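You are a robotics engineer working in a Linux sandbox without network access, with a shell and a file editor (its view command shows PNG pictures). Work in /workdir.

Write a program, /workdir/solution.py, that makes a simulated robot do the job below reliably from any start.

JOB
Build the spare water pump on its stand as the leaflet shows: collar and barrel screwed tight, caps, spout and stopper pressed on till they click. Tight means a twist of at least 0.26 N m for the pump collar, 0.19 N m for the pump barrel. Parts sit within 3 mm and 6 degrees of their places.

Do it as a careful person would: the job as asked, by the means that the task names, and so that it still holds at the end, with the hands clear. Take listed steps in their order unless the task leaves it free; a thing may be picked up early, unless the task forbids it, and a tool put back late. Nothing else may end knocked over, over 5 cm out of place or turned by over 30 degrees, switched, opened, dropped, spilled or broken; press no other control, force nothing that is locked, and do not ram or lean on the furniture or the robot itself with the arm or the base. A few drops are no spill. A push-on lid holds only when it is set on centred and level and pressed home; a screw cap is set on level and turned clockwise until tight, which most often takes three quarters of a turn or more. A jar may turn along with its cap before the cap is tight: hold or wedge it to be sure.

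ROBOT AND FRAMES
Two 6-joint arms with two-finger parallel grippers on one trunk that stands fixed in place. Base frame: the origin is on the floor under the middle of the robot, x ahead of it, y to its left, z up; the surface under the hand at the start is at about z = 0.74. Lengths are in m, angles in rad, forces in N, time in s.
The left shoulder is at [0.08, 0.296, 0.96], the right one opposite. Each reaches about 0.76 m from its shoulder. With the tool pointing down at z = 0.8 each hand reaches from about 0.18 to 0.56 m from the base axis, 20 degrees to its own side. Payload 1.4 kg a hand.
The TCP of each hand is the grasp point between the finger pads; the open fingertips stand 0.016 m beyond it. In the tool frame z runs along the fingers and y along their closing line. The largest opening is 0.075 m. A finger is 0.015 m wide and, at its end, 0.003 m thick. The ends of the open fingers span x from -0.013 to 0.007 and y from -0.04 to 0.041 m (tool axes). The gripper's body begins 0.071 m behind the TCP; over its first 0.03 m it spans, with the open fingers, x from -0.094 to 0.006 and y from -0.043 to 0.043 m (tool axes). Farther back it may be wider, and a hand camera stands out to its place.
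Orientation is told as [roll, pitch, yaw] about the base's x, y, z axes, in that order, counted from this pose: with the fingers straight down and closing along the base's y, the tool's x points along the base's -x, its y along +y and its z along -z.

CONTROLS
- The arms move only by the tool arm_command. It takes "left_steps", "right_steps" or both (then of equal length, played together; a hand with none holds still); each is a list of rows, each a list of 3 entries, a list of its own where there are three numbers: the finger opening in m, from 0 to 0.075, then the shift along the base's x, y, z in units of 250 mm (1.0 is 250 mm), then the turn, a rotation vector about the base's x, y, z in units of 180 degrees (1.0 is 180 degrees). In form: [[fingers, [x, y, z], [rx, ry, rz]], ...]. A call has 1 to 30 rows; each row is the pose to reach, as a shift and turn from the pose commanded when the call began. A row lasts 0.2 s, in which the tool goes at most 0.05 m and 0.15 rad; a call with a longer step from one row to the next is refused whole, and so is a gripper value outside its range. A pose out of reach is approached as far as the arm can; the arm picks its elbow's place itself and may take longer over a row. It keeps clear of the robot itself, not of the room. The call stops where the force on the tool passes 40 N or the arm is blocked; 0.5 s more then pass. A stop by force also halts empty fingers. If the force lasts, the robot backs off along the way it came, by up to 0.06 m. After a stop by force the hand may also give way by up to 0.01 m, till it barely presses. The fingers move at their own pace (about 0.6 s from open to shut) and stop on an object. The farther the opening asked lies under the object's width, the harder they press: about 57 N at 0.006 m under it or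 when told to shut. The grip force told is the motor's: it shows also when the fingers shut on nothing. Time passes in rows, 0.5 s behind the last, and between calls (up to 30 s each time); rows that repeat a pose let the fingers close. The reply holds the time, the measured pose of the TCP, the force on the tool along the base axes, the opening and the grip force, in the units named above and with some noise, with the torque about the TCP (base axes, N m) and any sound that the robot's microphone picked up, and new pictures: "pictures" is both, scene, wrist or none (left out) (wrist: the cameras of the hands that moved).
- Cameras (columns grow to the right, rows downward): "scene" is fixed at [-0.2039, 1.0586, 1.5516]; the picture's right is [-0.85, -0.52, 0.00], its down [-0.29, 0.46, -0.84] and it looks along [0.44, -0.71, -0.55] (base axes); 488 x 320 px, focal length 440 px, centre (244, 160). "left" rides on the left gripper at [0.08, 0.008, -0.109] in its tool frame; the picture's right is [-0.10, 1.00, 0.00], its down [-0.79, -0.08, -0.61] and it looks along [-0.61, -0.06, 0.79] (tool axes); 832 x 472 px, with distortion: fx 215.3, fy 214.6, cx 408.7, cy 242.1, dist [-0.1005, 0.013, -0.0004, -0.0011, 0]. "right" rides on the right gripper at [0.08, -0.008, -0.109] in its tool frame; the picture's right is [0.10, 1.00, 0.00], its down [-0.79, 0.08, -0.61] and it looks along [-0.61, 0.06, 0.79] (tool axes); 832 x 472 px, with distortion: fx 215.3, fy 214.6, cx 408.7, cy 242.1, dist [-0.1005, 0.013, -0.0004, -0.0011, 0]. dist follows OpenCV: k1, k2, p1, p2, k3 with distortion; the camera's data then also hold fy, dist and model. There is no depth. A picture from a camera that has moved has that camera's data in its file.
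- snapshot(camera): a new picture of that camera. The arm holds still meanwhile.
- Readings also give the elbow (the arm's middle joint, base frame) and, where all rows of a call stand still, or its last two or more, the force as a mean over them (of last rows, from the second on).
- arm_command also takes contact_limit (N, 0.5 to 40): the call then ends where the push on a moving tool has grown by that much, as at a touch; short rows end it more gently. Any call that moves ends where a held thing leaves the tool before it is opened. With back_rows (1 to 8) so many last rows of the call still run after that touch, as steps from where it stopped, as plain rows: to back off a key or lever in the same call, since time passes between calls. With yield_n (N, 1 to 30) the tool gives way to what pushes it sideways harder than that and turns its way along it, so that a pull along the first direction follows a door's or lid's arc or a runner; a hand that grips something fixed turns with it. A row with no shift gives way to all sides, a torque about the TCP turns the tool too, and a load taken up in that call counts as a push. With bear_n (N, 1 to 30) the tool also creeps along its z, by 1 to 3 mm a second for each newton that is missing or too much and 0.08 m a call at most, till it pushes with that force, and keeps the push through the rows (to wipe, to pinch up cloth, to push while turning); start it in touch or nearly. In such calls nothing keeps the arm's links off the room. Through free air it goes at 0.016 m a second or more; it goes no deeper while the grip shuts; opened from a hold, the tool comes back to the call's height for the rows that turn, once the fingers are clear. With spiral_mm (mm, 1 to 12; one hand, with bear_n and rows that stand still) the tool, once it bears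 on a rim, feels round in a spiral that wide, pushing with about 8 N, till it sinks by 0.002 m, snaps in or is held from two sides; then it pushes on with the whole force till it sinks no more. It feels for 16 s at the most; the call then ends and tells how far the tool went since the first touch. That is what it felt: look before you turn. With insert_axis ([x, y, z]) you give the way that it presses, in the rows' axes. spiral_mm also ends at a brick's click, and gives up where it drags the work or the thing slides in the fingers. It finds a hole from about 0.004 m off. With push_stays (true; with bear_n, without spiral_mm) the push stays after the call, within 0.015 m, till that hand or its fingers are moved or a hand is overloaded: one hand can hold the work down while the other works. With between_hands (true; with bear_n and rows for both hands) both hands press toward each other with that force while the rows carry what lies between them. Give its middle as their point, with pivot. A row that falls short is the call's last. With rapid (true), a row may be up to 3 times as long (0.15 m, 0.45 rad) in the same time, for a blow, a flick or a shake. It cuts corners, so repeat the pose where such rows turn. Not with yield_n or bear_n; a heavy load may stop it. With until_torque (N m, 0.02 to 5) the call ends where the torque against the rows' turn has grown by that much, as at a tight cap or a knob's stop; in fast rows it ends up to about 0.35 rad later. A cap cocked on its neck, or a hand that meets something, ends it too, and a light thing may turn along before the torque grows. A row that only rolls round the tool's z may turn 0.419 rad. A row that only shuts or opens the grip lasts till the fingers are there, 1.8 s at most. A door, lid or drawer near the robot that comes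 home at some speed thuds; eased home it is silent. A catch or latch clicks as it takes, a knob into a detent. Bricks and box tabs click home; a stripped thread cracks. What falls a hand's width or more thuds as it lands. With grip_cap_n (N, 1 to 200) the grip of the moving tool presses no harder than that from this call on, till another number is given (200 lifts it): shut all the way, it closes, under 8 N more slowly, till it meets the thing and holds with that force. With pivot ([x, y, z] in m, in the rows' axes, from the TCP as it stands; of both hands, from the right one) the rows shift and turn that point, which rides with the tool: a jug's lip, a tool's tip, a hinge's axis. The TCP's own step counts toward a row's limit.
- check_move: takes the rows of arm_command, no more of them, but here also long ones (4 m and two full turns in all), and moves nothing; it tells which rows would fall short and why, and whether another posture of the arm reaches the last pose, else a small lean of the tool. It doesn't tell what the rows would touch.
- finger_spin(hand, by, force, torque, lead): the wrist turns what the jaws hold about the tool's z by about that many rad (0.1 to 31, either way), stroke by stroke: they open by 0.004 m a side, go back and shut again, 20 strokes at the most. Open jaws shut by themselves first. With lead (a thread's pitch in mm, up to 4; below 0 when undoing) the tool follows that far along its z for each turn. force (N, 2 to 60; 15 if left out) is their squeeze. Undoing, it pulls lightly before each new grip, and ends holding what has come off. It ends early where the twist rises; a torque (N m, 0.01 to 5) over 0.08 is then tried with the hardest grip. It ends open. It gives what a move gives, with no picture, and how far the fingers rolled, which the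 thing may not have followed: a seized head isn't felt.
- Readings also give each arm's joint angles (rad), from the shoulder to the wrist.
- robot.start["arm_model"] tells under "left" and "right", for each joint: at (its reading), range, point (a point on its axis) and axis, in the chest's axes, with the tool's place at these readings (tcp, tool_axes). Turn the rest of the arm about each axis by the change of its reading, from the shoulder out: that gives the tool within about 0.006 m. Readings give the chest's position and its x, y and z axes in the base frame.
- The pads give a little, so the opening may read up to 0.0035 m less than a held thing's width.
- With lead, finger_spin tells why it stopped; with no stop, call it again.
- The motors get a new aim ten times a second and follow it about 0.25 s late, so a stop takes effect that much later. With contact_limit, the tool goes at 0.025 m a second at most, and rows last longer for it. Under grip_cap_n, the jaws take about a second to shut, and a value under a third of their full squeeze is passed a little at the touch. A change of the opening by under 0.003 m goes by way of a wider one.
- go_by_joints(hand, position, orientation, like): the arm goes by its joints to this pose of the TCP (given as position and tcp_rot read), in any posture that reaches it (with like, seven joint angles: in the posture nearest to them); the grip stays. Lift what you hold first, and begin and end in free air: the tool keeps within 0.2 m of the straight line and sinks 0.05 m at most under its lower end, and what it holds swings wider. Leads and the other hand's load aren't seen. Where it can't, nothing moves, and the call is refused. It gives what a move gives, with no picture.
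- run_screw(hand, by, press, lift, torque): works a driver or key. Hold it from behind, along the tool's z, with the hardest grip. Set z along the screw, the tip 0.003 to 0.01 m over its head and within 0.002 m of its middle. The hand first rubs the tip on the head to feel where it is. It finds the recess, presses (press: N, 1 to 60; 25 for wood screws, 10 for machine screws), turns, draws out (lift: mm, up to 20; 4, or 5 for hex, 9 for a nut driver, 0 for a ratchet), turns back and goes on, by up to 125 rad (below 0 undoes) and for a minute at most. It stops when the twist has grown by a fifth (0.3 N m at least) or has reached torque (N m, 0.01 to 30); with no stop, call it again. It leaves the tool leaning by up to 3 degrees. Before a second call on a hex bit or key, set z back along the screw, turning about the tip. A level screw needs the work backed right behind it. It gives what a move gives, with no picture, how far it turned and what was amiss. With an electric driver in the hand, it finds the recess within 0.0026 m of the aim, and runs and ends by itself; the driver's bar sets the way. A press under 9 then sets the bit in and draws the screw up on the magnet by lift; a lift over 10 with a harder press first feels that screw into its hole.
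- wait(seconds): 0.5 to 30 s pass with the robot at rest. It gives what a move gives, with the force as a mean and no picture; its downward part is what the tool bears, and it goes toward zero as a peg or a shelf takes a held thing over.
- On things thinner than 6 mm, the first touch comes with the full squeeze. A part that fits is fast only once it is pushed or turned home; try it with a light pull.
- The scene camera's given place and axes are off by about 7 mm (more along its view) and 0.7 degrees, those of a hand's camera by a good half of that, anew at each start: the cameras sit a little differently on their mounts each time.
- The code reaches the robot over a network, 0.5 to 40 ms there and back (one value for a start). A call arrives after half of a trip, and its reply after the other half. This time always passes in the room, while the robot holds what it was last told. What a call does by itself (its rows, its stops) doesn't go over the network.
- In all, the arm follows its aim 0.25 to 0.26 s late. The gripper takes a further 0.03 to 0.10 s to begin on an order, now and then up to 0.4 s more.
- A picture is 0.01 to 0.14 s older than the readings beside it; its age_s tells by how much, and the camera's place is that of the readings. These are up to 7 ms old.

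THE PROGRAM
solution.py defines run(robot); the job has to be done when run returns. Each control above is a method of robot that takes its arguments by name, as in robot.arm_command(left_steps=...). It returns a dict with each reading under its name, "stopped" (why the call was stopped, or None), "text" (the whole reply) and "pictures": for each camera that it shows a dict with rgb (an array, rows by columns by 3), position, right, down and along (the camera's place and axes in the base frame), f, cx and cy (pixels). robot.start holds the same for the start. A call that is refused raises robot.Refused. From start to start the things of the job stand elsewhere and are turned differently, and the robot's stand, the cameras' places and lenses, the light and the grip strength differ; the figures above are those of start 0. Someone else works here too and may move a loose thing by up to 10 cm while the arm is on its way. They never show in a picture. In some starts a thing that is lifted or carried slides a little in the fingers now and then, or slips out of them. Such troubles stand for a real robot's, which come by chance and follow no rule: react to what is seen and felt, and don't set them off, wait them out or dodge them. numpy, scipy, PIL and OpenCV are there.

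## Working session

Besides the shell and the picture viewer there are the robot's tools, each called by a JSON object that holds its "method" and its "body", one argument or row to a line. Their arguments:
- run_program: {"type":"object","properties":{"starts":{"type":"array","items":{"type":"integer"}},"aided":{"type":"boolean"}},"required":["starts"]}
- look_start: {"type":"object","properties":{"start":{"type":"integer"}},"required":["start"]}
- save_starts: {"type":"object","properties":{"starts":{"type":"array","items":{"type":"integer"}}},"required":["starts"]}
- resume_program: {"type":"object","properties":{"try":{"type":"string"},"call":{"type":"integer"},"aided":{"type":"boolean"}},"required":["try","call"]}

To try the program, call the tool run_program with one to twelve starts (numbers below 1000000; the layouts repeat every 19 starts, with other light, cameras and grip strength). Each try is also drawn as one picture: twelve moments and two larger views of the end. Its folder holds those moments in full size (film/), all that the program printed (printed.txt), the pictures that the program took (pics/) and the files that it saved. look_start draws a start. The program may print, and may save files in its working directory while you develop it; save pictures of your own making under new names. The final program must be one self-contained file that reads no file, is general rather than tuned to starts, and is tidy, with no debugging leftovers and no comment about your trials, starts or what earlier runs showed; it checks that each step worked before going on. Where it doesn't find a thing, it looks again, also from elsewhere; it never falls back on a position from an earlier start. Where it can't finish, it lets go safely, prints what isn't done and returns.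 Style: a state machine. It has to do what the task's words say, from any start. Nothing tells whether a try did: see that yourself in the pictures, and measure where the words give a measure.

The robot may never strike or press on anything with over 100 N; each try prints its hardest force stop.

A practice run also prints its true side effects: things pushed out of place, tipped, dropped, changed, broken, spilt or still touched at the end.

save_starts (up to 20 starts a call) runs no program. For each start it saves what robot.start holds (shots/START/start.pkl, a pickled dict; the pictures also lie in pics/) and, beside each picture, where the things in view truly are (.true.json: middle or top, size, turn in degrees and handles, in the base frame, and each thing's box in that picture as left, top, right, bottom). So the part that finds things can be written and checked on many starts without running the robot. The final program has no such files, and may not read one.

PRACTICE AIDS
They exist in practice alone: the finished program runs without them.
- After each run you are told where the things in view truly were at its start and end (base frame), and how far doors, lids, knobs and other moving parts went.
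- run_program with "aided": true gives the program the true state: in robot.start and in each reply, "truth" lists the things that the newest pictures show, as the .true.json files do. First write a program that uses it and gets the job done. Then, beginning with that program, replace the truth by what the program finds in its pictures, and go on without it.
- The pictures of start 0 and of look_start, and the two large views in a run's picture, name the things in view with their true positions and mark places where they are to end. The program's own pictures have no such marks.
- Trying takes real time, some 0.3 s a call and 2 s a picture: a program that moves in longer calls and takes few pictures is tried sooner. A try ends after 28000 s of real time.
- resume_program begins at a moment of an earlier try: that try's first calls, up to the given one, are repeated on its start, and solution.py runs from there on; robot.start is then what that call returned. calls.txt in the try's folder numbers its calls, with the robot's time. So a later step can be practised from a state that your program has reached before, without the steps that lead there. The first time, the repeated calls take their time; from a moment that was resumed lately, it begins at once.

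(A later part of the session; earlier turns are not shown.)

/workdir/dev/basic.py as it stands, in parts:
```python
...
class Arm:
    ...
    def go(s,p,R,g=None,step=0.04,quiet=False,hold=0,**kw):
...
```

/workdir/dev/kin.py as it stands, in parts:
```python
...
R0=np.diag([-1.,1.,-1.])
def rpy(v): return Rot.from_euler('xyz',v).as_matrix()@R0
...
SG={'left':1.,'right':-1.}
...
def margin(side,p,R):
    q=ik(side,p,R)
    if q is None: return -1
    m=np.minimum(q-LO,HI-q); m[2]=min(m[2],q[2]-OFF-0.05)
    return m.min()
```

{"method": "run_program", "body": {
  "starts": [0],
  "aided": true
}}

```text
start 0: the program ran to its end; ended at 261 s after 182 calls; force stops 0; side effects: none; picture: runs/006_start0/film.png
truly, at the start (base frame, m): pump stand middle [0.428, 0.158, 0.794], turned -179.0 degrees; neck seal middle [0.293, 0.393, 0.754], turned 64.0 degrees; dip tube middle [0.223, 0.268, 0.791], turned 111.0 degrees; valve pin middle [0.248, 0.33, 0.758], turned 155.0 degrees; coil spring middle [0.269, 0.205, 0.766], turned -142.0 degrees; pump bellows middle [0.275, 0.085, 0.769], turned -76.0 degrees; pump plunger middle [0.336, 0.032, 0.769], turned 179.0 degrees; pump collar middle [0.475, 0.396, 0.766], turned -108.0 degrees; valve cap middle [0.292, 0.143, 0.76], turned 155.0 degrees; pump barrel middle [0.403, -0.029, 0.774], turned -94.0 degrees; push cap middle [0.324, -0.077, 0.758], turned -34.0 degrees; pump spout middle [0.308, -0.141, 0.784], turned -90.0 degrees; vent stopper middle [0.217, 0.069, 0.761], turned 55.0 degrees; pump board middle [0.342, 0.099, 0.759], turned -90.0 degrees; pump leaflet middle [0.665, 0.138, 0.873], turned -90.0 degrees
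truly, at the end (base frame, m): pump stand middle [0.428, 0.158, 0.794], turned -179.0 degrees; neck seal middle [0.293, 0.393, 0.754], turned 64.0 degrees; dip tube middle [0.223, 0.268, 0.791], turned 111.0 degrees; valve pin middle [0.248, 0.33, 0.758], turned 155.0 degrees; coil spring middle [0.269, 0.205, 0.766], turned -142.0 degrees; pump bellows middle [0.275, 0.085, 0.769], turned -76.0 degrees; pump plunger middle [0.336, 0.032, 0.769], turned 179.0 degrees; pump collar middle [0.475, 0.396, 0.766], turned -108.0 degrees; valve cap middle [0.292, 0.143, 0.76], turned 155.0 degrees; pump barrel middle [0.403, -0.029, 0.774], turned -94.0 degrees; push cap middle [0.324, -0.077, 0.758], turned -34.0 degrees; pump spout middle [0.308, -0.141, 0.784], turned -90.0 degrees; vent stopper middle [0.217, 0.069, 0.761], turned 55.0 degrees; pump board middle [0.342, 0.099, 0.759], turned -90.0 degrees; pump leaflet middle [0.665, 0.138, 0.873], turned -90.0 degrees
right cmd [ 0.2  -0.45  0.98] got [0.1944, -0.4493, 0.9811] [-0.01, 0.019, -0.002] [-1.9, 3.0, -2.3] 0.0749 None
UNREACHABLE [0.484  0.1364 0.9   ] [ 0.3683  1.0736  0.521   1.547   1.5708 -0.    ]
UNREACHABLE [0.484  0.1364 0.9   ] [ 0.3683  1.0736  0.521   1.547   1.5708 -0.    ]
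left cmd [0.2876 0.1235 0.95  ] got [0.2914, 0.1264, 0.9772] [-0.011, -0.202, -1.791] [-1.1, 0.5, -2.6] 0.0752 None
left cmd [0.2  0.45 0.98] got [0.205, 0.4488, 1.0092] [-0.007, 0.07, -0.011] [-3.5, -2.2, -3.6] 0.0752 None
UNREACHABLE [0.2405 0.1242 0.9   ] None
UNREACHABLE [0.2405 0.1242 0.9   ] None
[{'name': 'pump stand', 'centre': [0.428, 0.158, 0.794], 'size': [0.14, 0.12, 0.09], 'yaw': -179.0, 'tilt': 0, 'foot_top_z': [0.749, 0.839]}, {'name': 'neck seal', 'centre': [0.293, 0.393, 0.754], 'size': [0.047, 0.047, 0.011], 'yaw': 64.0, 'tilt': 0, 'foot_top_z': [0.749, 0.76]}]
```

```bash
cd /workdir; cat > dev/cam.py <<'E'
import numpy as np, cv2
def KD(p): return np.array([[p['f'],0,p['cx']],[0,p.get('fy',p['f']),p['cy']],[0,0,1.]]),np.array(p.get('dist',np.zeros(5)),float)
def CR(p):
    C=np.column_stack([p['right'],p['down'],p['along']]); u,s,vt=np.linalg.svd(C); return u@vt
def proj(p,X,C=None,t=None):
    C=CR(p) if C is None else C; t=p['position'] if t is None else t
    Y=(np.asarray(X,float)-t)@C
    x=Y[...,0]/Y[...,2];y=Y[...,1]/Y[...,2];K,D=KD(p);r2=x*x+y*y
    k=1+D[0]*r2+D[1]*r2*r2
    return np.stack([K[0,0]*(x*k+2*D[2]*x*y+D[3]*(r2+2*x*x))+K[0,2],K[1,1]*(y*k+D[2]*(r2+2*y*y)+2*D[3]*x*y)+K[1,2]],-1)
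def lookat(p,X,half,n=300,gain=1.5):
    """virtual pinhole view toward X, world-up upright"""
    C=CR(p);d=np.array(X)-p['position'];D_=np.linalg.norm(d);z=d/D_
    up=np.array([0,0,1.]) if abs(z[2])<0.98 else C[:,1]
    x=np.cross(z,up);x/=np.linalg.norm(x);y=np.cross(z,x);V=np.column_stack([x,y,z])
    f=n/2*D_/half;Kn=np.array([[f,0,n/2],[0,f,n/2],[0,0,1]]);K,D=KD(p)
    m1,m2=cv2.initUndistortRectifyMap(K,D,V.T@C,Kn,(n,n),cv2.CV_32FC1)
    return np.clip(cv2.remap(p['rgb'],m1,m2,cv2.INTER_CUBIC)*gain,0,255).astype(np.uint8)
E
cat > /tmp/t.py <<'E'
import sys; sys.path.insert(0,'/workdir/dev')
from cam import *
import pickle
from PIL import Image
log=pickle.load(open('/workdir/runs/006_start0/log.pkl','rb'))
names=[]
for o in log:
    if o['name'] not in names: names.append(o['name'])
for k,grp in enumerate((names[:5],names[5:9],names[9:])):
    W=Image.new('RGB',(360*5,360*len(grp)))
    for i,n in enumerate(grp):
        for j,o in enumerate([o for o in log if o['name']==n]):
            t=[t for t in o['truth'] if t['name']==n]
            if not t: continue
            t=t[0]
            W.paste(Image.fromarray(lookat(o['pictures'][o['side']],t['centre'],max(t['size'])*0.6+0.012,360)),(360*j,360*i))
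    W.save(f'/workdir/v/p{k}.png')
E
python3 /tmp/t.py
```

```text
(no output)
```

View /workdir/v/p0.png

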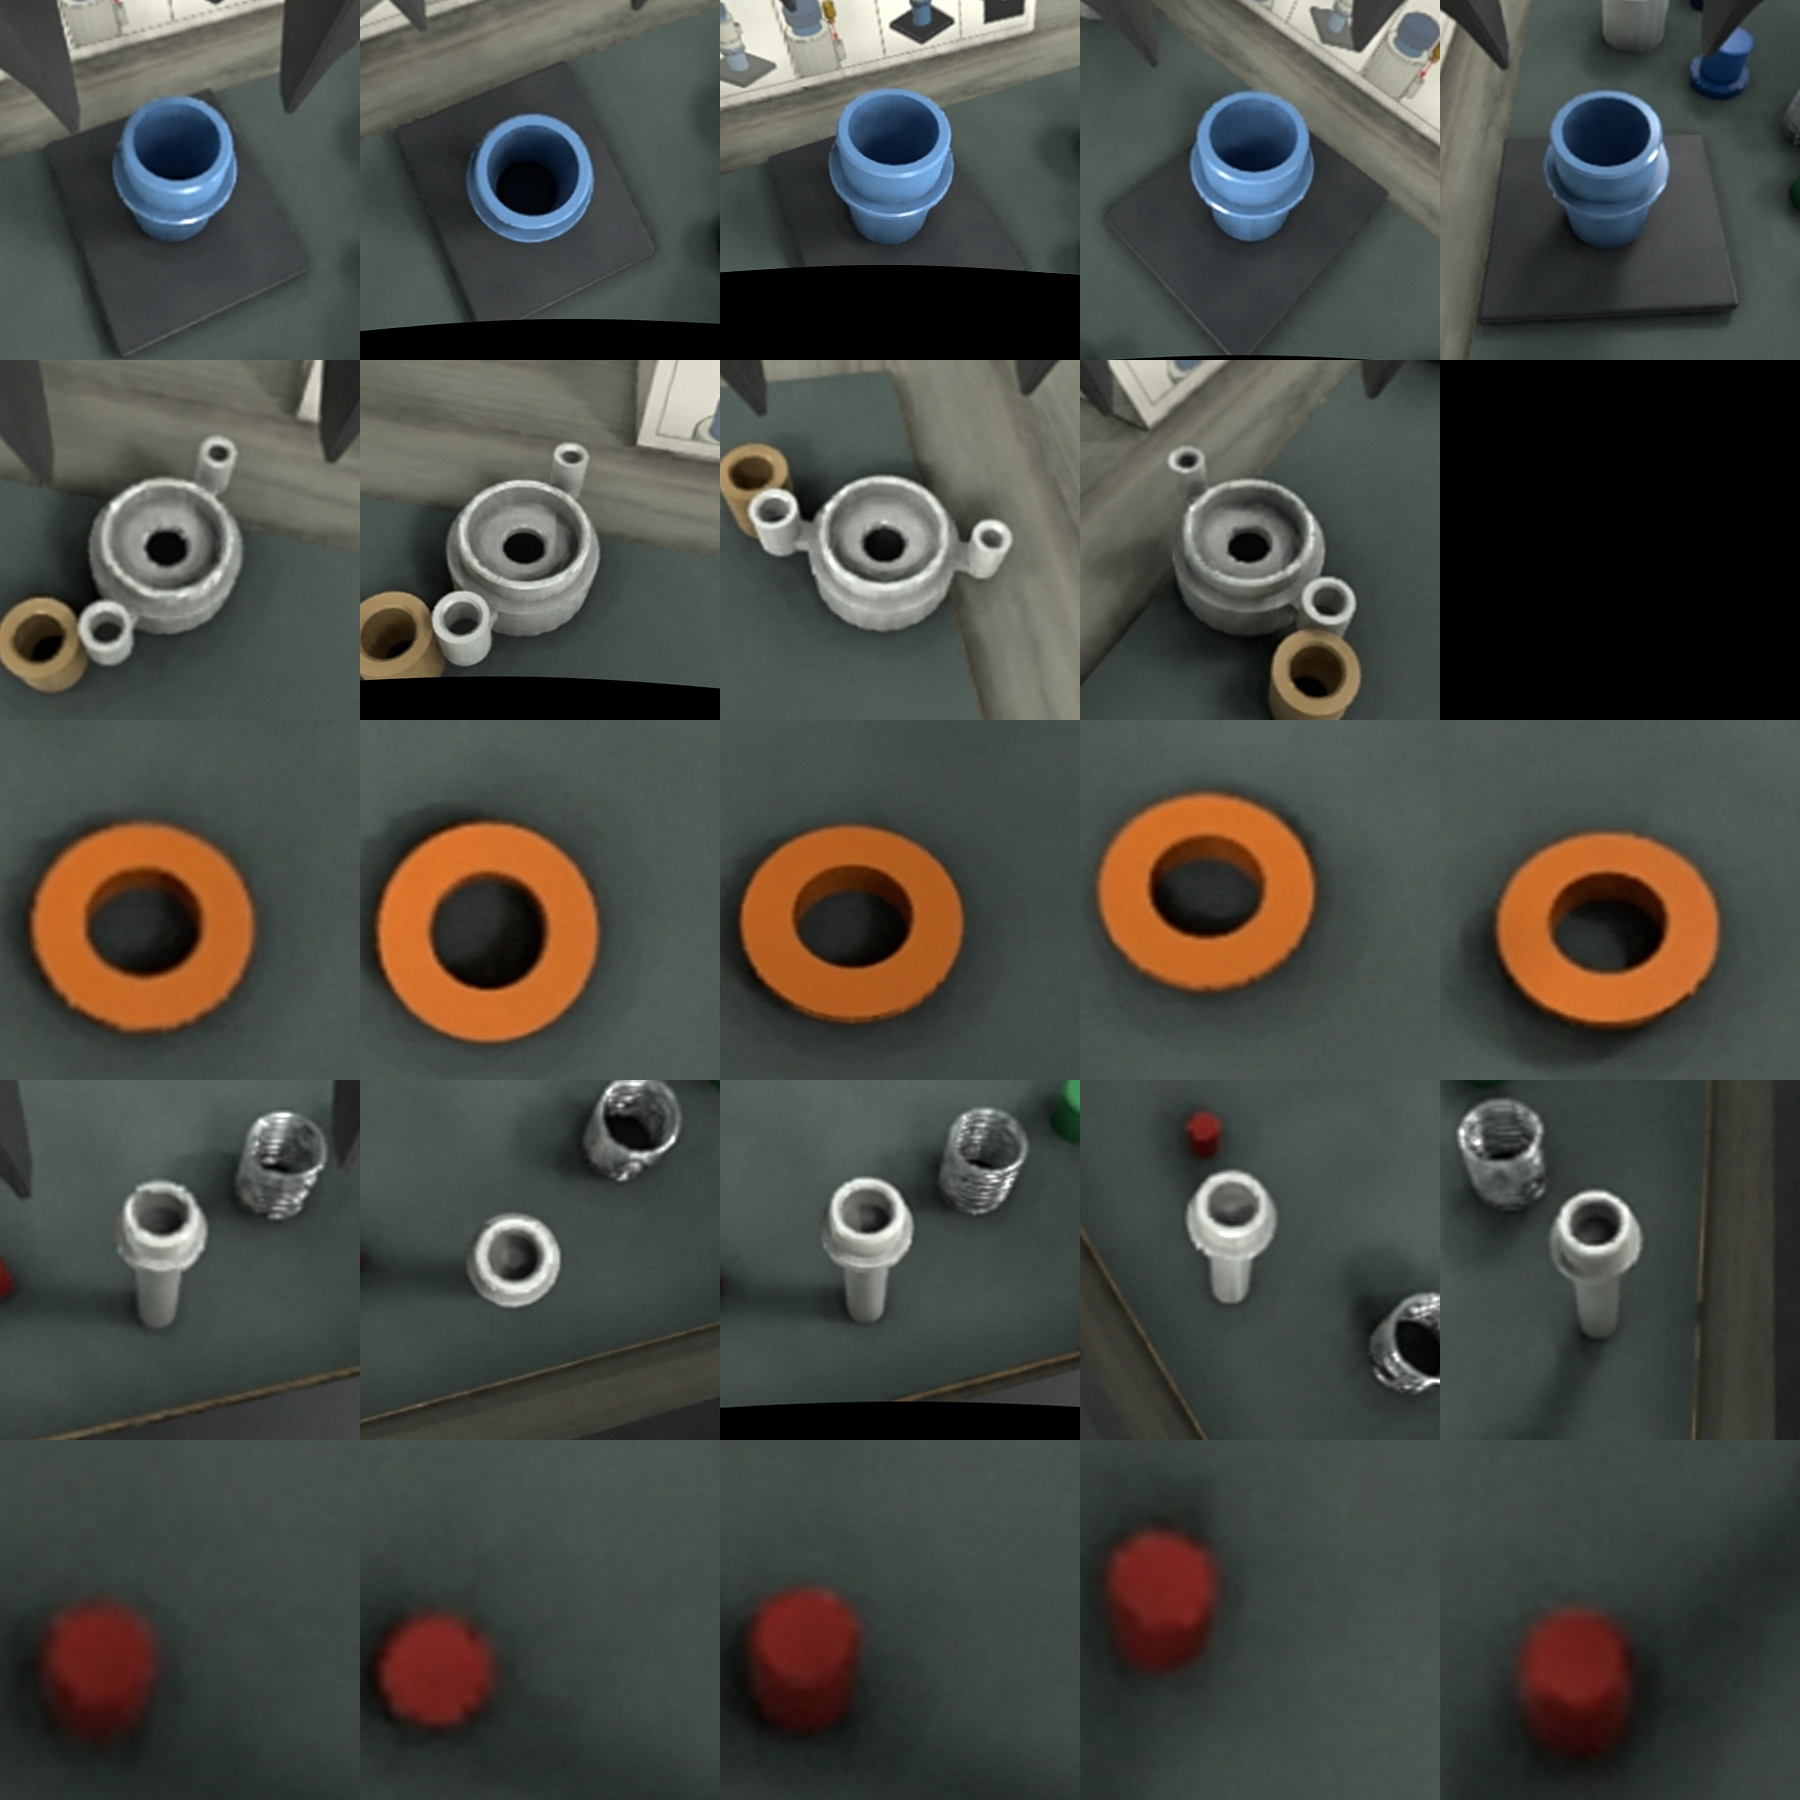

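View /workdir/v/p1.png

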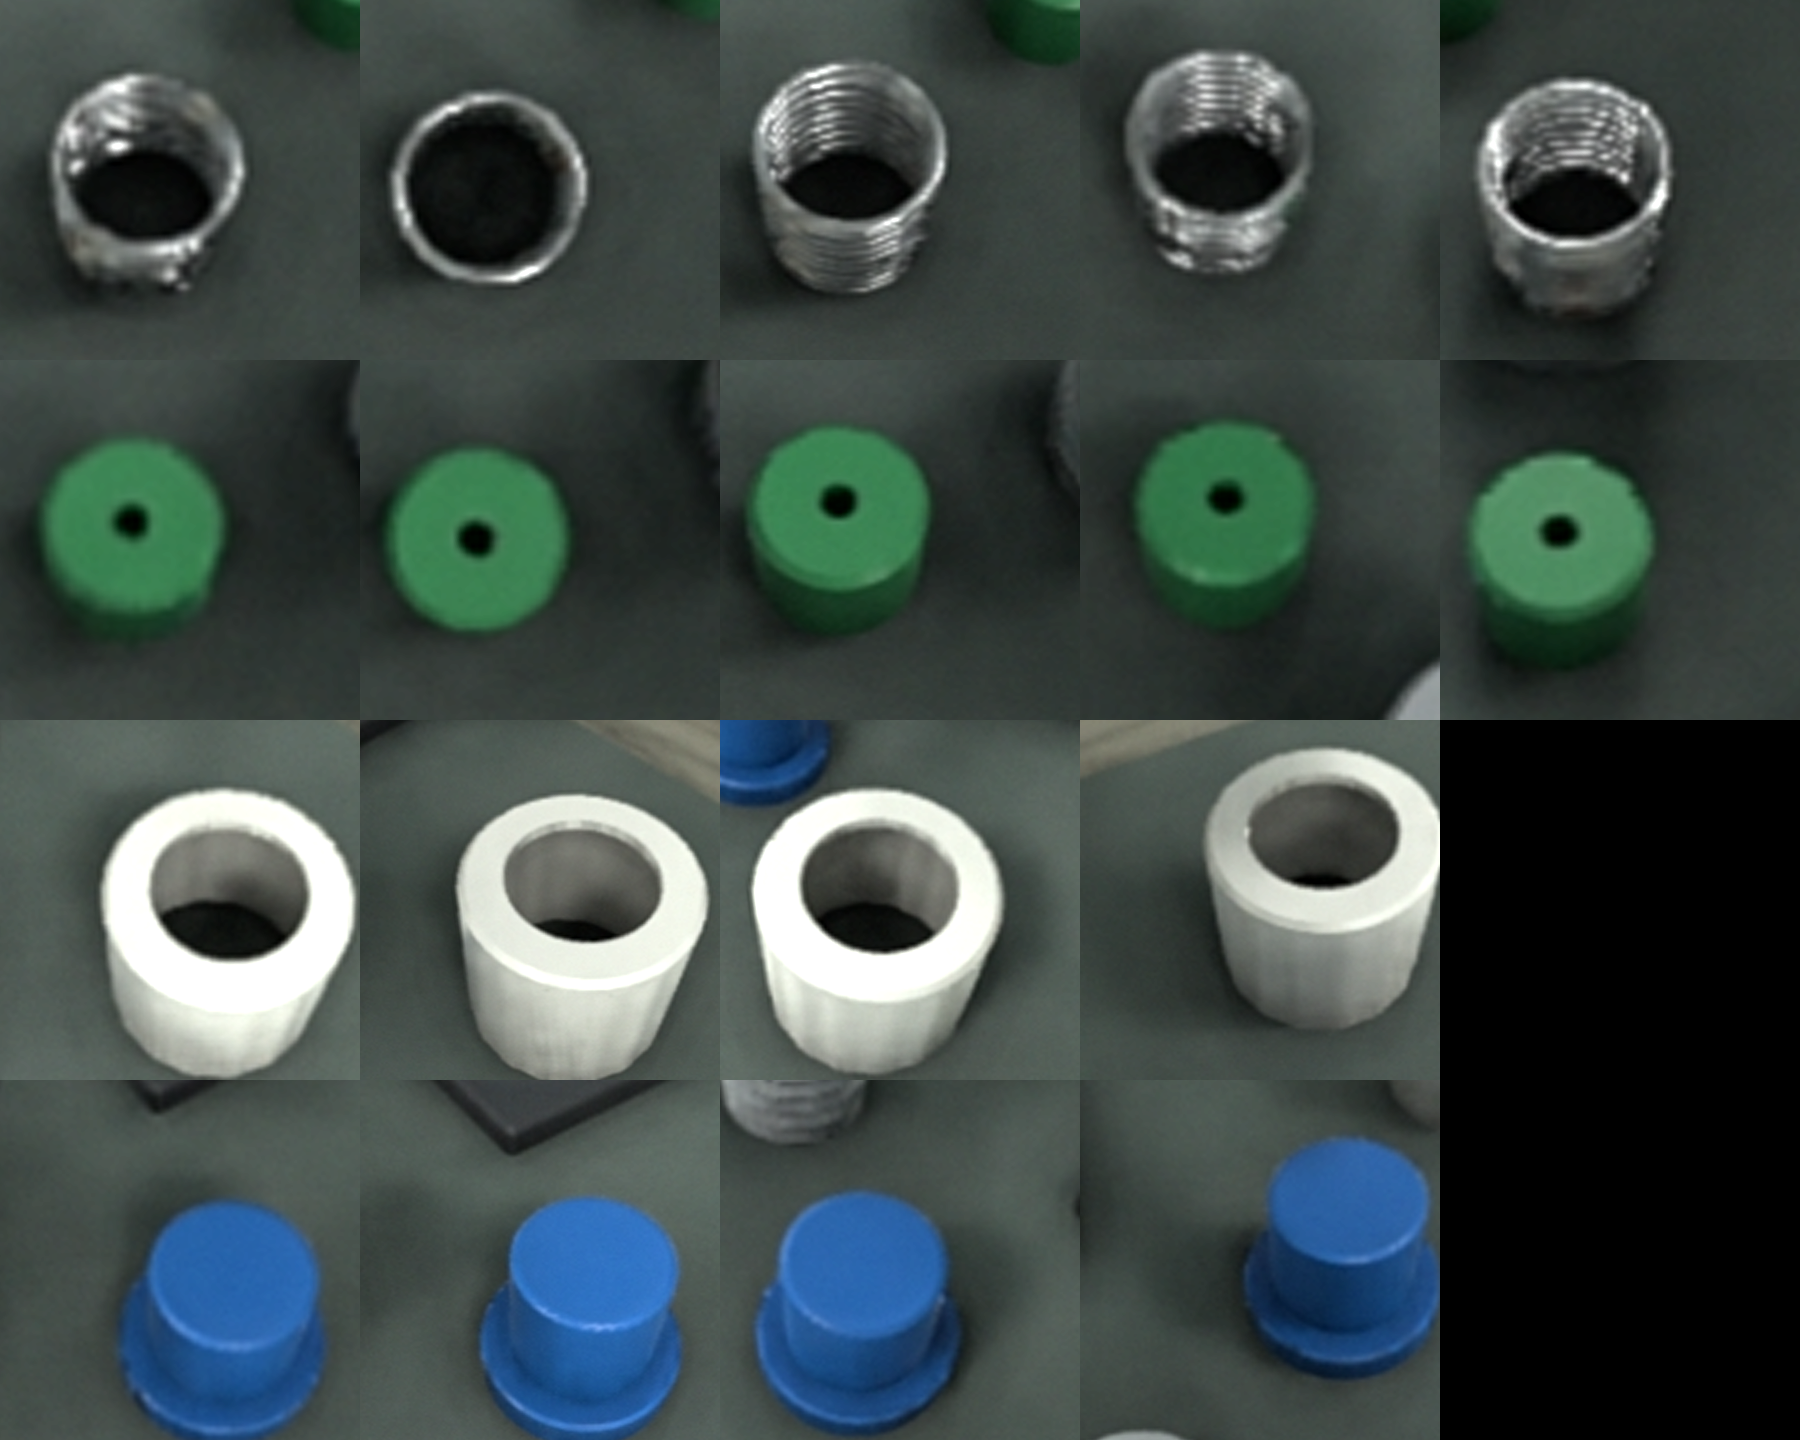

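View /workdir/v/p2.png

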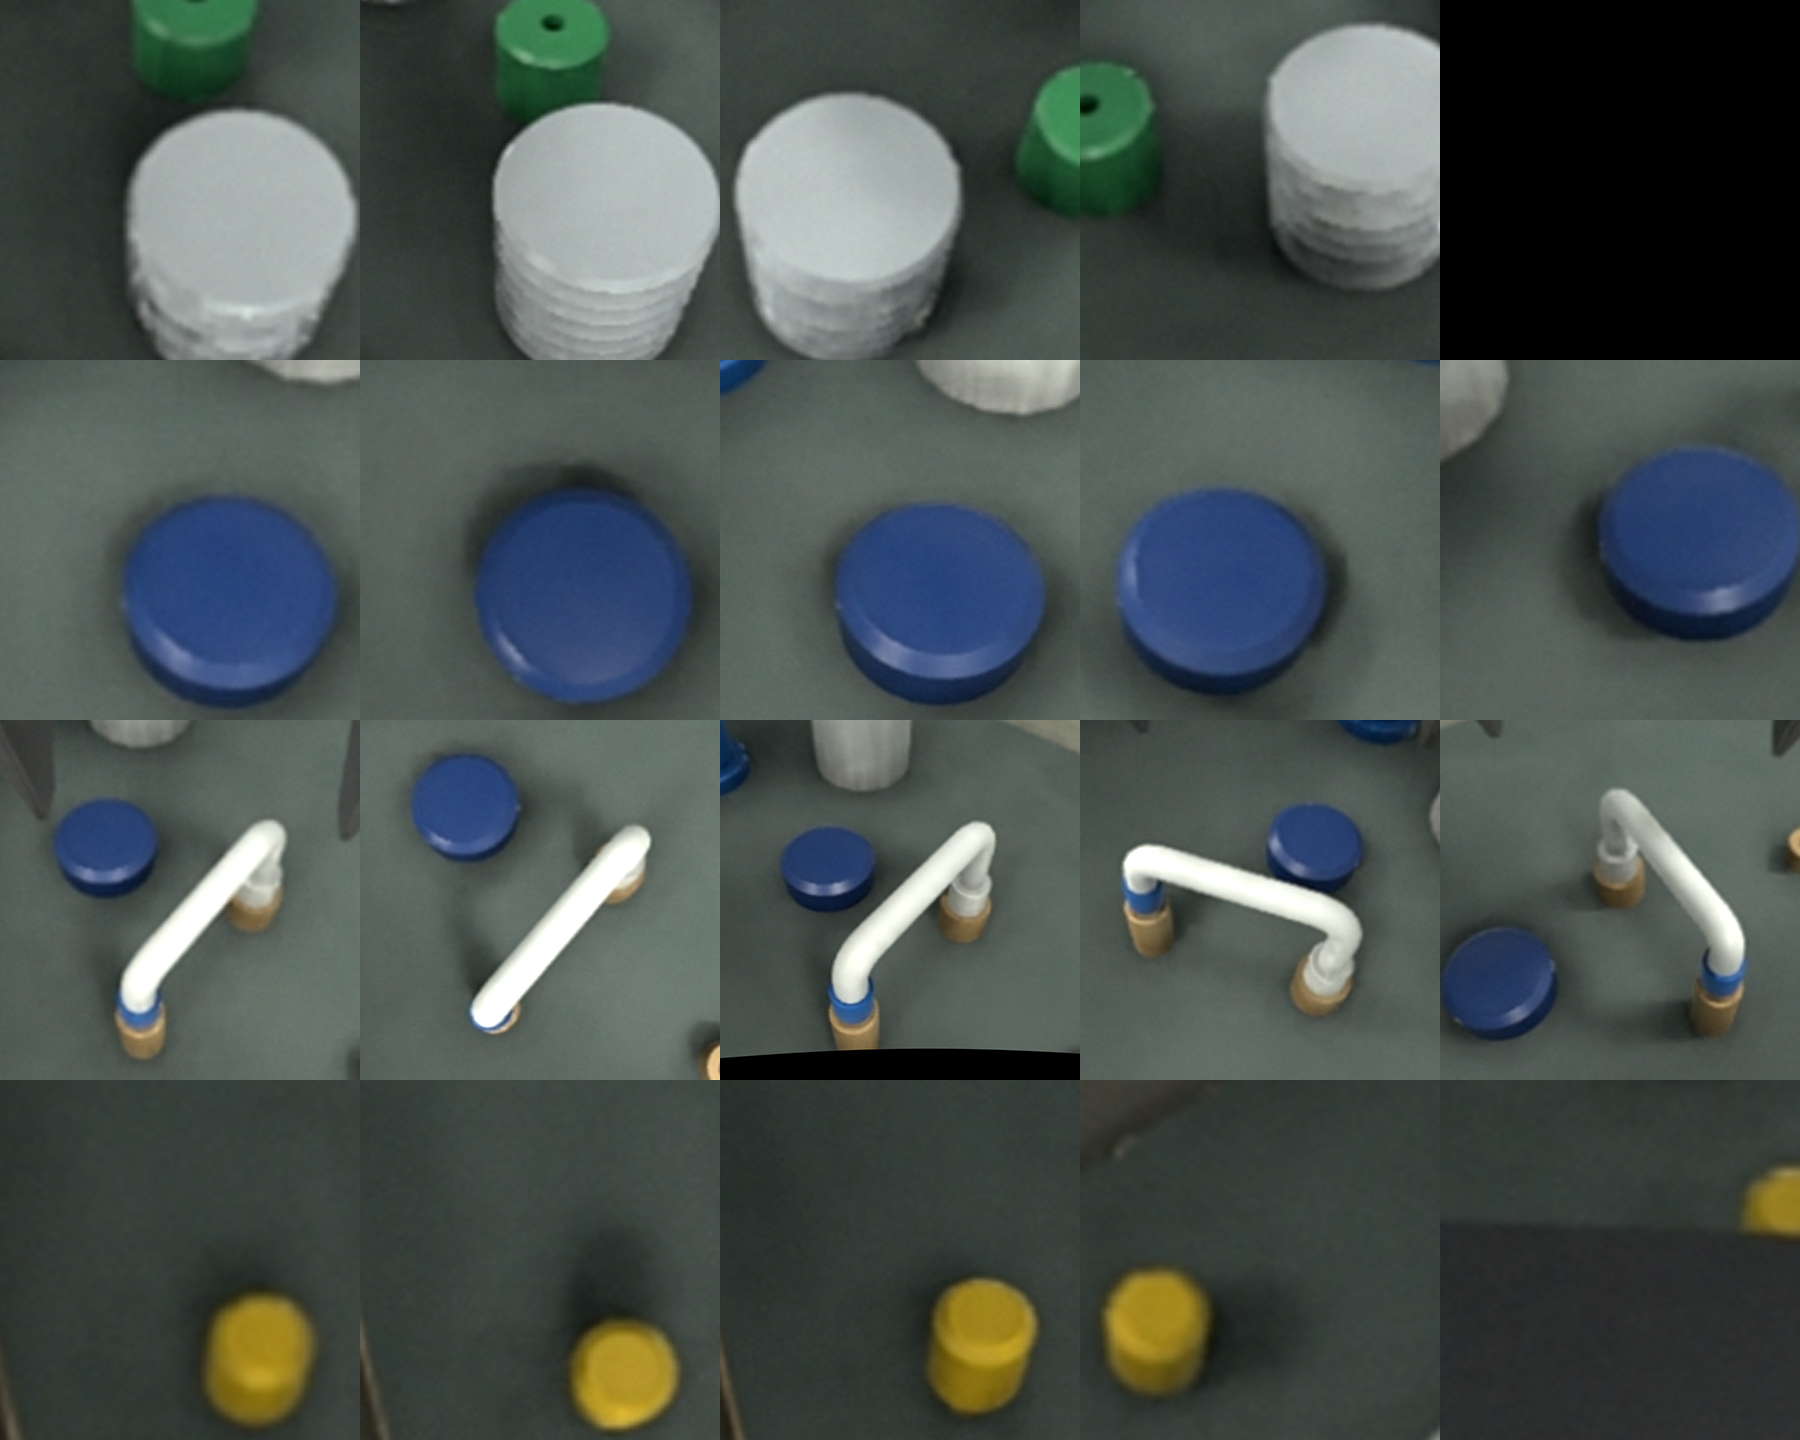

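```bash
cd /workdir; cat > solution.py <<'E'
import sys,pickle; sys.path.insert(0,'/workdir/dev')
from basic import *
def run(robot):
    L=Arm(robot,'left'); Rr=Arm(robot,'right')
    T={t['name']:t for t in robot.start['truth']}
    Rr.go([0.2,-0.45,0.98],R0)
    log=[]
    def shots(A,names):
        for n in names:
            c=np.array(T[n]['centre']); top=T[n]['foot_top_z'][1]
            a=np.arctan2(c[1]-0.3*SG[A.side],c[0]-0.06)
            for pitch,dy,back in ((-0.6,0.5,0.0),(-0.6,-0.5,0.0)):
                R=rpy([0,pitch,a+dy]); 
                p=np.array([c[0]+0.03*np.cos(a+dy),c[1]+0.03*np.sin(a+dy),max(top+0.035,0.80)])
                if margin(A.side,p,R)<0.03 or margin(A.side,[p[0],p[1],0.92],R)<0.03: continue
                A.go([A.p[0],A.p[1],0.92],A.R,quiet=True)
                A.go([p[0],p[1],0.92],R,quiet=True)
                o=A.go(p,R,pictures='wrist',quiet=True)
                if o: log.append(dict(o,name=n,side=A.side))
    shots(L,['pump stand','pump collar','dip tube','coil spring','valve cap'])
    L.go([L.p[0],L.p[1],0.95],L.R);L.go([0.2,0.45,0.98],R0)
    shots(Rr,['pump barrel','pump plunger','pump bellows','push cap','pump spout','vent stopper'])
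    pickle.dump(log,open('log.pkl','wb'))
E
rm -f /tmp/t.py
```

```text
(no output)
```

{"method": "save_starts", "body": {
  "starts": [19,20,21,22,23,24,25,26,27,28,29,30,31,32,33,34,35,36,37]
}}

```text
shots/19: start.pkl, pics/000_scene.true.json, pics/000_right.true.json, pics/000_left.true.json
shots/20: start.pkl, pics/000_scene.true.json, pics/000_right.true.json, pics/000_left.true.json
shots/21: start.pkl, pics/000_scene.true.json, pics/000_right.true.json, pics/000_left.true.json
shots/22: start.pkl, pics/000_scene.true.json, pics/000_right.true.json, pics/000_left.true.json
shots/23: start.pkl, pics/000_scene.true.json, pics/000_right.true.json, pics/000_left.true.json
shots/24: start.pkl, pics/000_scene.true.json, pics/000_right.true.json, pics/000_left.true.json
shots/25: start.pkl, pics/000_scene.true.json, pics/000_right.true.json, pics/000_left.true.json
shots/26: start.pkl, pics/000_scene.true.json, pics/000_right.true.json, pics/000_left.true.json
shots/27: start.pkl, pics/000_scene.true.json, pics/000_right.true.json, pics/000_left.true.json
shots/28: start.pkl, pics/000_scene.true.json, pics/000_right.true.json, pics/000_left.true.json
shots/29: start.pkl, pics/000_scene.true.json, pics/000_right.true.json, pics/000_left.true.json
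shots/30: start.pkl, pics/000_scene.true.json, pics/000_right.true.json, pics/000_left.true.json
shots/31: start.pkl, pics/000_scene.true.json, pics/000_right.true.json, pics/000_left.true.json
shots/32: start.pkl, pics/000_scene.true.json, pics/000_right.true.json, pics/000_left.true.json
shots/33: start.pkl, pics/000_scene.true.json, pics/000_right.true.json, pics/000_left.true.json
shots/34: start.pkl, pics/000_scene.true.json, pics/000_right.true.json, pics/000_left.true.json
shots/35: start.pkl, pics/000_scene.true.json, pics/000_right.true.json, pics/000_left.true.json
shots/36: start.pkl, pics/000_scene.true.json, pics/000_right.true.json, pics/000_left.true.json
shots/37: start.pkl, pics/000_scene.true.json, pics/000_right.true.json, pics/000_left.true.json
```

```bash
cd /workdir; cat > dev/truth.py <<'E'
import json,pickle,numpy as np
def truth(s):
    T={}
    for c in ['scene','right','left']:
        for t in json.load(open(f'/workdir/shots/{s}/pics/000_{c}.true.json'))['things']: T.setdefault(t['name'],t)
    return T
def start(s): return pickle.load(open(f'/workdir/shots/{s}/start.pkl','rb'))
E
cat > /tmp/t.py <<'E'
import sys; sys.path.insert(0,'/workdir/dev')
from truth import *
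for s in range(19):
    a,b=truth(s),truth(s+19)
    print(s,max(np.abs(np.array(a[n]['centre'])-b[n]['centre']).max() for n in a if n in b).round(4),[n for n in b if b[n].get('tilt')], start(s+19)['left_position'],start(s+19)['pictures']['scene']['position'],start(s)['pictures']['scene']['position'],start(s+19)['pictures']['left']['dist'])
from PIL import Image
W=Image.new('RGB',(832*2,472*4))
for i,(s,c) in enumerate([(18,'right'),(37,'right'),(14,'left'),(14,'right'),(15,'left'),(9,'right'),(4,'right'),(12,'right')]):
    W.paste(Image.open(f'/workdir/shots/{s}/pics/000_{c}.png').rotate(180),(832*(i%2),472*(i//2)))
W.save('/workdir/v/a.png')
E
python3 /tmp/t.py
```

```text
0 0.0 [] [0.2726, 0.2872, 0.9754] [ 0.1297 -0.6453  1.2258] [-0.2039  1.0586  1.5516] [-0.1005  0.013  -0.0004 -0.0011  0.    ]
1 0.0 [] [0.2536, 0.4746, 0.9759] [0.1193 1.0319 1.1417] [4.0000e-04 3.4870e-01 2.1601e+00] [-0.1005  0.013  -0.0004 -0.0011  0.    ]
2 0.0 ['white plug'] [0.2771, 0.4362, 0.9985] [0.136  0.3727 1.7604] [0.2901 0.9112 1.2457] [-0.1005  0.013  -0.0004 -0.0011  0.    ]
3 0.0 ['pump barrel'] [0.3088, 0.372, 1.0007] [0.1675 0.0643 1.7995] [0.0785 0.0873 1.7673] [-0.1005  0.013  -0.0004 -0.0011  0.    ]
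4 0.0 ['coil spring', 'pump plunger'] [0.2913, 0.4131, 0.9741] [0.0788 0.0142 1.8103] [ 0.1146 -0.0199  1.8206] [-0.1005  0.013  -0.0004 -0.0011  0.    ]
5 0.0 [] [0.2056, 0.5183, 0.9751] [0.1012 0.1649 1.787 ] [-0.0198  0.8084  1.4536] [-0.1005  0.013  -0.0004 -0.0011  0.    ]
6 0.0 ['pump collar', 'white plug'] [0.2717, 0.4488, 0.9755] [ 0.0692 -0.1123  1.7819] [ 0.0737 -0.0842  1.7834] [-0.1005  0.013  -0.0004 -0.0011  0.    ]
7 0.0 ['white plug'] [0.2697, 0.4477, 0.972] [0.0897 0.0424 1.8177] [0.0875 0.3359 1.8052] [-0.1005  0.013  -0.0004 -0.0011  0.    ]
8 0.0 [] [0.3124, 0.1272, 0.9772] [0.1601 0.2976 1.7645] [0.0656 0.6931 1.5627] [-0.1005  0.013  -0.0004 -0.0011  0.    ]
9 0.0 ['white plug'] [0.2383, 0.4944, 0.974] [ 0.0979 -0.0543  1.8621] [0.1777 0.0069 1.8972] [-0.1005  0.013  -0.0004 -0.0011  0.    ]
10 0.0 ['coil spring'] [0.3123, 0.1242, 0.9764] [0.0088 0.887  1.4878] [0.0275 0.3736 1.8263] [-0.1005  0.013  -0.0004 -0.0011  0.    ]
11 0.0 [] [0.3178, 0.1067, 0.9775] [0.1588 0.822  1.4149] [ 0.0423 -0.7754  1.2974] [-0.1005  0.013  -0.0004 -0.0011  0.    ]
12 0.0 ['push cap'] [0.2823, 0.4307, 0.9731] [0.0644 0.1005 1.775 ] [0.2267 0.0847 1.8282] [-0.1005  0.013  -0.0004 -0.0011  0.    ]
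13 0.0 [] [0.2659, 0.4565, 0.976] [0.0929 0.0534 1.8736] [ 0.042  -0.8433  1.1334] [-0.1005  0.013  -0.0004 -0.0011  0.    ]
14 0.0 ['pump collar'] [0.2768, 0.4367, 0.9734] [ 0.0293 -0.2041  2.1748] [0.1152 0.1979 1.8397] [-0.1005  0.013  -0.0004 -0.0011  0.    ]
15 0.0 [] [0.2827, 0.4373, 0.9749] [0.2107 0.2527 1.884 ] [0.0196 1.2465 1.5754] [-0.1005  0.013  -0.0004 -0.0011  0.    ]
16 0.0 ['pump barrel'] [0.2986, 0.3977, 0.9757] [0.045  0.0085 1.766 ] [0.0939 0.0848 1.7792] [-0.1005  0.013  -0.0004 -0.0011  0.    ]
17 0.0 ['pump barrel', 'white plug'] [0.2882, 0.423, 0.973] [0.0594 0.0822 1.8168] [0.1092 0.1149 1.8289] [-0.1005  0.013  -0.0004 -0.0011  0.    ]
18 0.0 ['pump bellows', 'pump barrel'] [0.2918, 0.4118, 0.9733] [0.011  0.2452 1.794 ] [0.1338 0.8112 1.3762] [-0.1005  0.013  -0.0004 -0.0011  0.    ]
```

View /workdir/v/a.png

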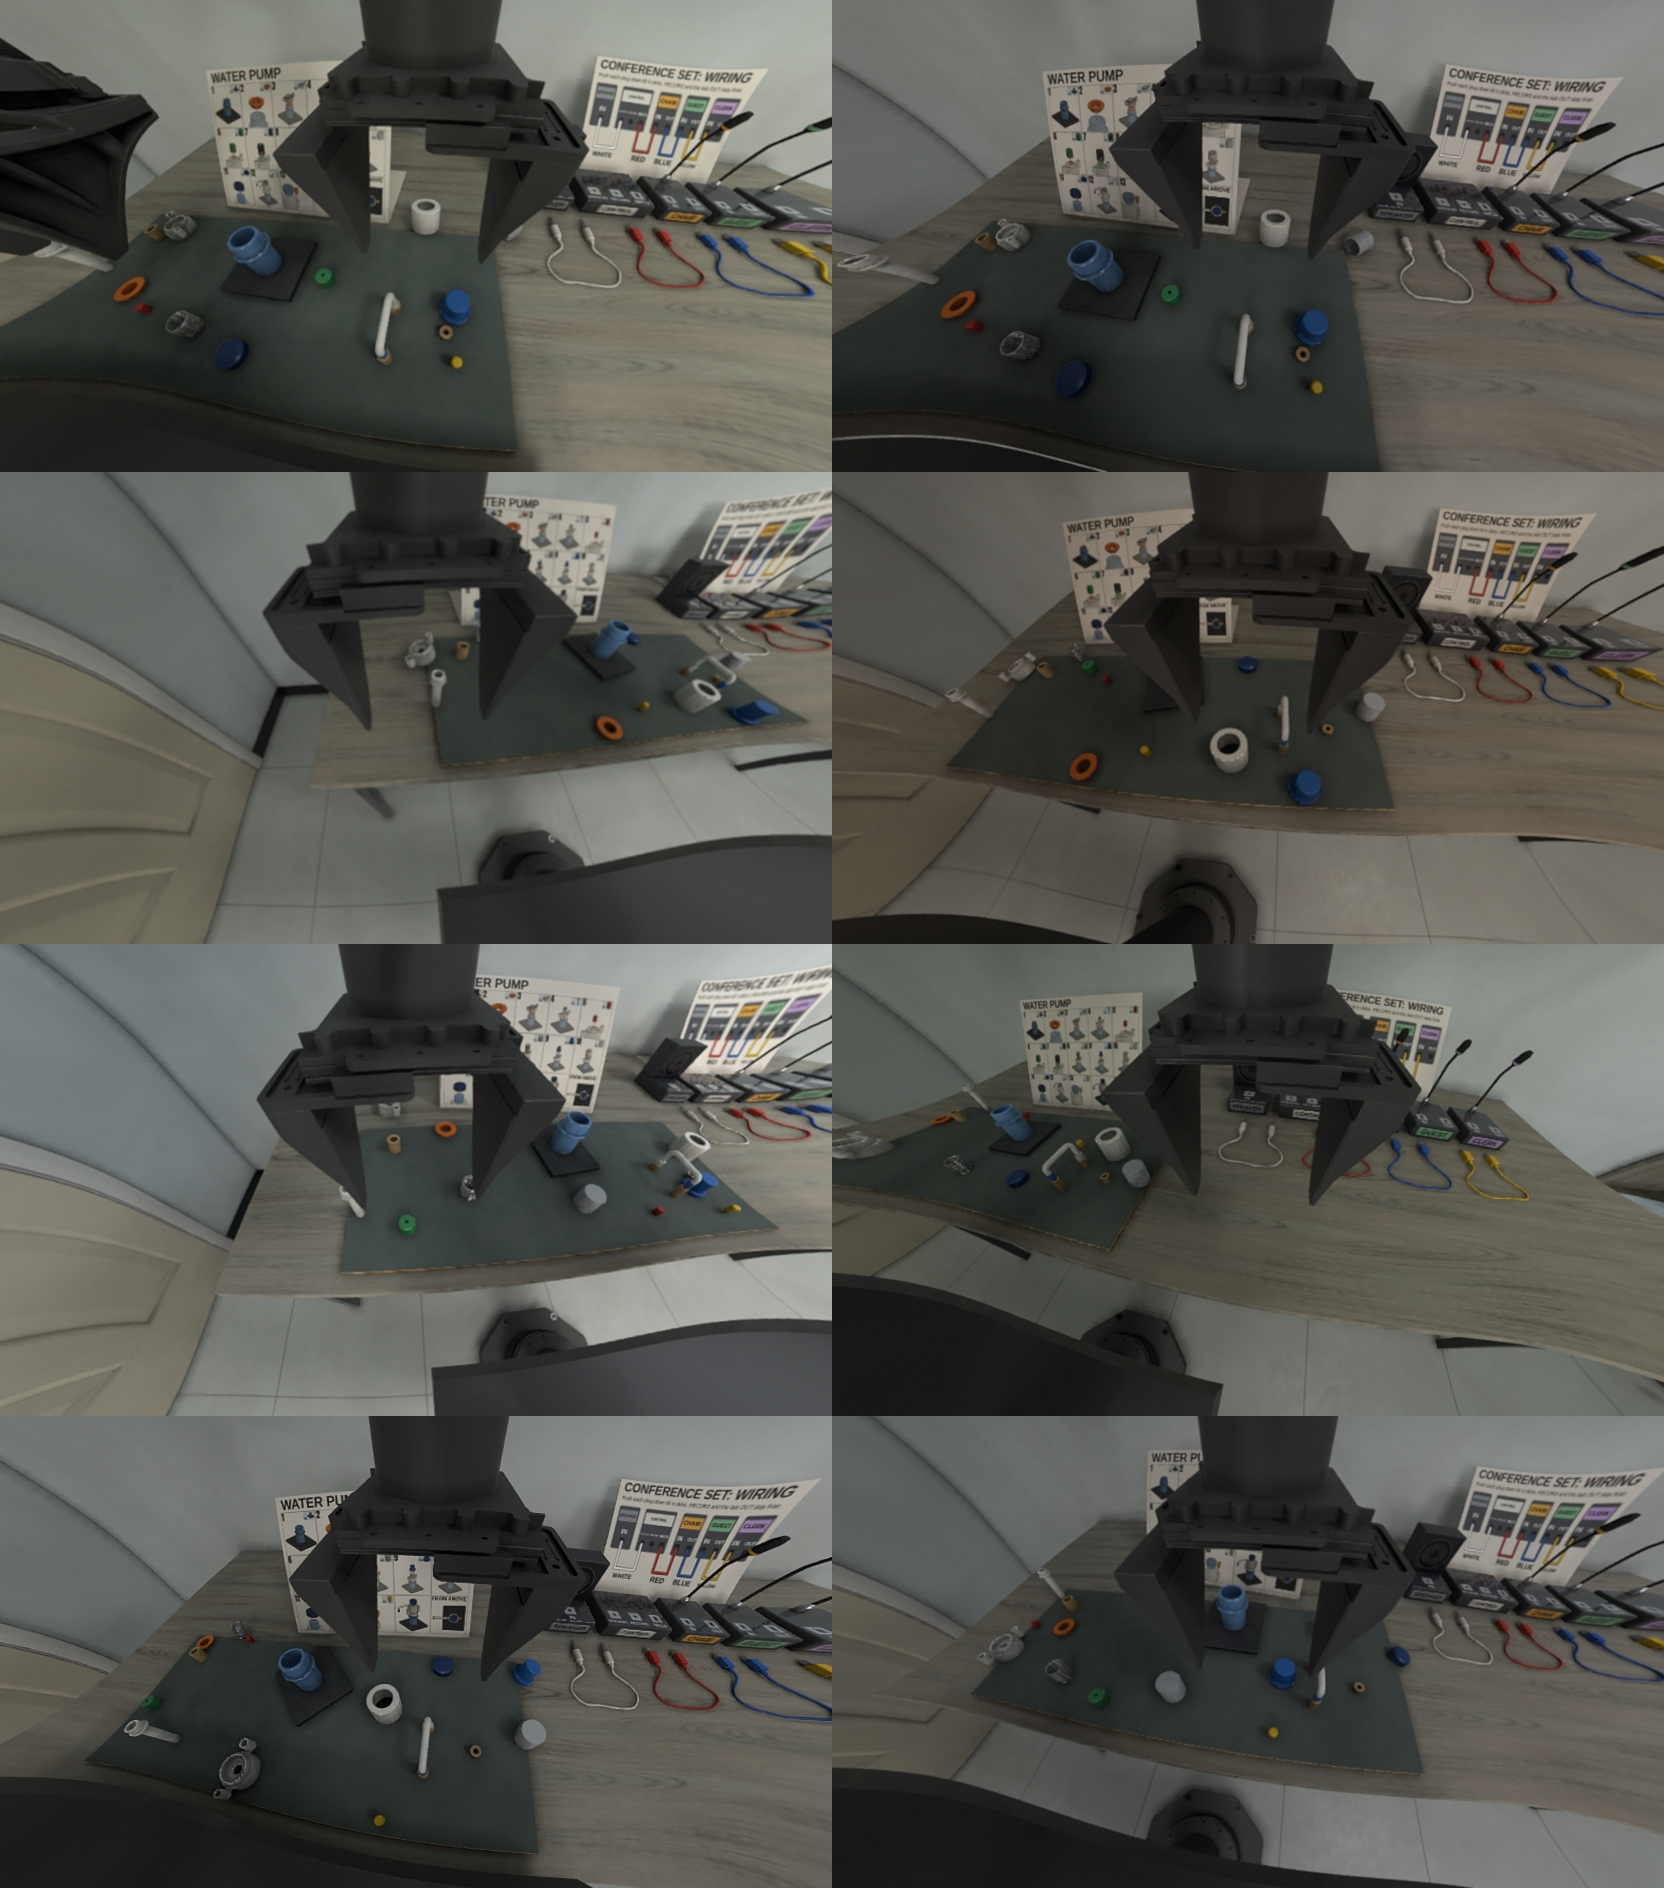

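{"method": "run_program", "body": {
  "starts": [0],
  "aided": true
}}

```text
start 0: the program ran to its end; ended at 102 s after 69 calls; force stops 0; side effects: none; picture: runs/008_start0/film.png
truly, at the start (base frame, m): pump stand middle [0.428, 0.158, 0.794], turned -179.0 degrees; neck seal middle [0.293, 0.393, 0.754], turned 64.0 degrees; dip tube middle [0.223, 0.268, 0.791], turned 111.0 degrees; valve pin middle [0.248, 0.33, 0.758], turned 155.0 degrees; coil spring middle [0.269, 0.205, 0.766], turned -142.0 degrees; pump bellows middle [0.275, 0.085, 0.769], turned -76.0 degrees; pump plunger middle [0.336, 0.032, 0.769], turned 179.0 degrees; pump collar middle [0.475, 0.396, 0.766], turned -108.0 degrees; valve cap middle [0.292, 0.143, 0.76], turned 155.0 degrees; pump barrel middle [0.403, -0.029, 0.774], turned -94.0 degrees; push cap middle [0.324, -0.077, 0.758], turned -34.0 degrees; pump spout middle [0.308, -0.141, 0.784], turned -90.0 degrees; vent stopper middle [0.217, 0.069, 0.761], turned 55.0 degrees; pump board middle [0.342, 0.099, 0.759], turned -90.0 degrees; pump leaflet middle [0.665, 0.138, 0.873], turned -90.0 degrees
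truly, at the end (base frame, m): pump stand middle [0.428, 0.158, 0.794], turned -179.0 degrees; neck seal middle [0.293, 0.393, 0.754], turned 64.0 degrees; dip tube middle [0.223, 0.268, 0.791], turned 111.0 degrees; valve pin middle [0.248, 0.33, 0.758], turned 155.0 degrees; coil spring middle [0.269, 0.205, 0.766], turned -142.0 degrees; pump bellows middle [0.275, 0.085, 0.769], turned -76.0 degrees; pump plunger middle [0.336, 0.032, 0.769], turned 179.0 degrees; pump collar middle [0.475, 0.396, 0.766], turned -108.0 degrees; valve cap middle [0.292, 0.143, 0.76], turned 155.0 degrees; pump barrel middle [0.403, -0.029, 0.774], turned -94.0 degrees; push cap middle [0.324, -0.077, 0.758], turned -34.0 degrees; pump spout middle [0.308, -0.141, 0.784], turned -90.0 degrees; vent stopper middle [0.217, 0.069, 0.761], turned 55.0 degrees; pump board middle [0.342, 0.099, 0.759], turned -90.0 degrees; pump leaflet middle [0.665, 0.138, 0.873], turned -90.0 degrees
right cmd [ 0.2  -0.45  0.98] got [0.1943, -0.4488, 0.9812] [-0.009, 0.021, -0.002] [-1.6, 3.0, -1.7] 0.0749 None
left cmd [0.3057 0.1163 0.95  ] got [0.3241, 0.1245, 0.9947] [-0.003, -0.59, -1.136] [0.1, 1.0, -3.0] 0.0752 None
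left cmd [0.2  0.45 0.98] got [0.2205, 0.4581, 1.0292] [-0.028, -0.019, -0.037] [-0.3, -2.1, -0.9] 0.0752 None
```

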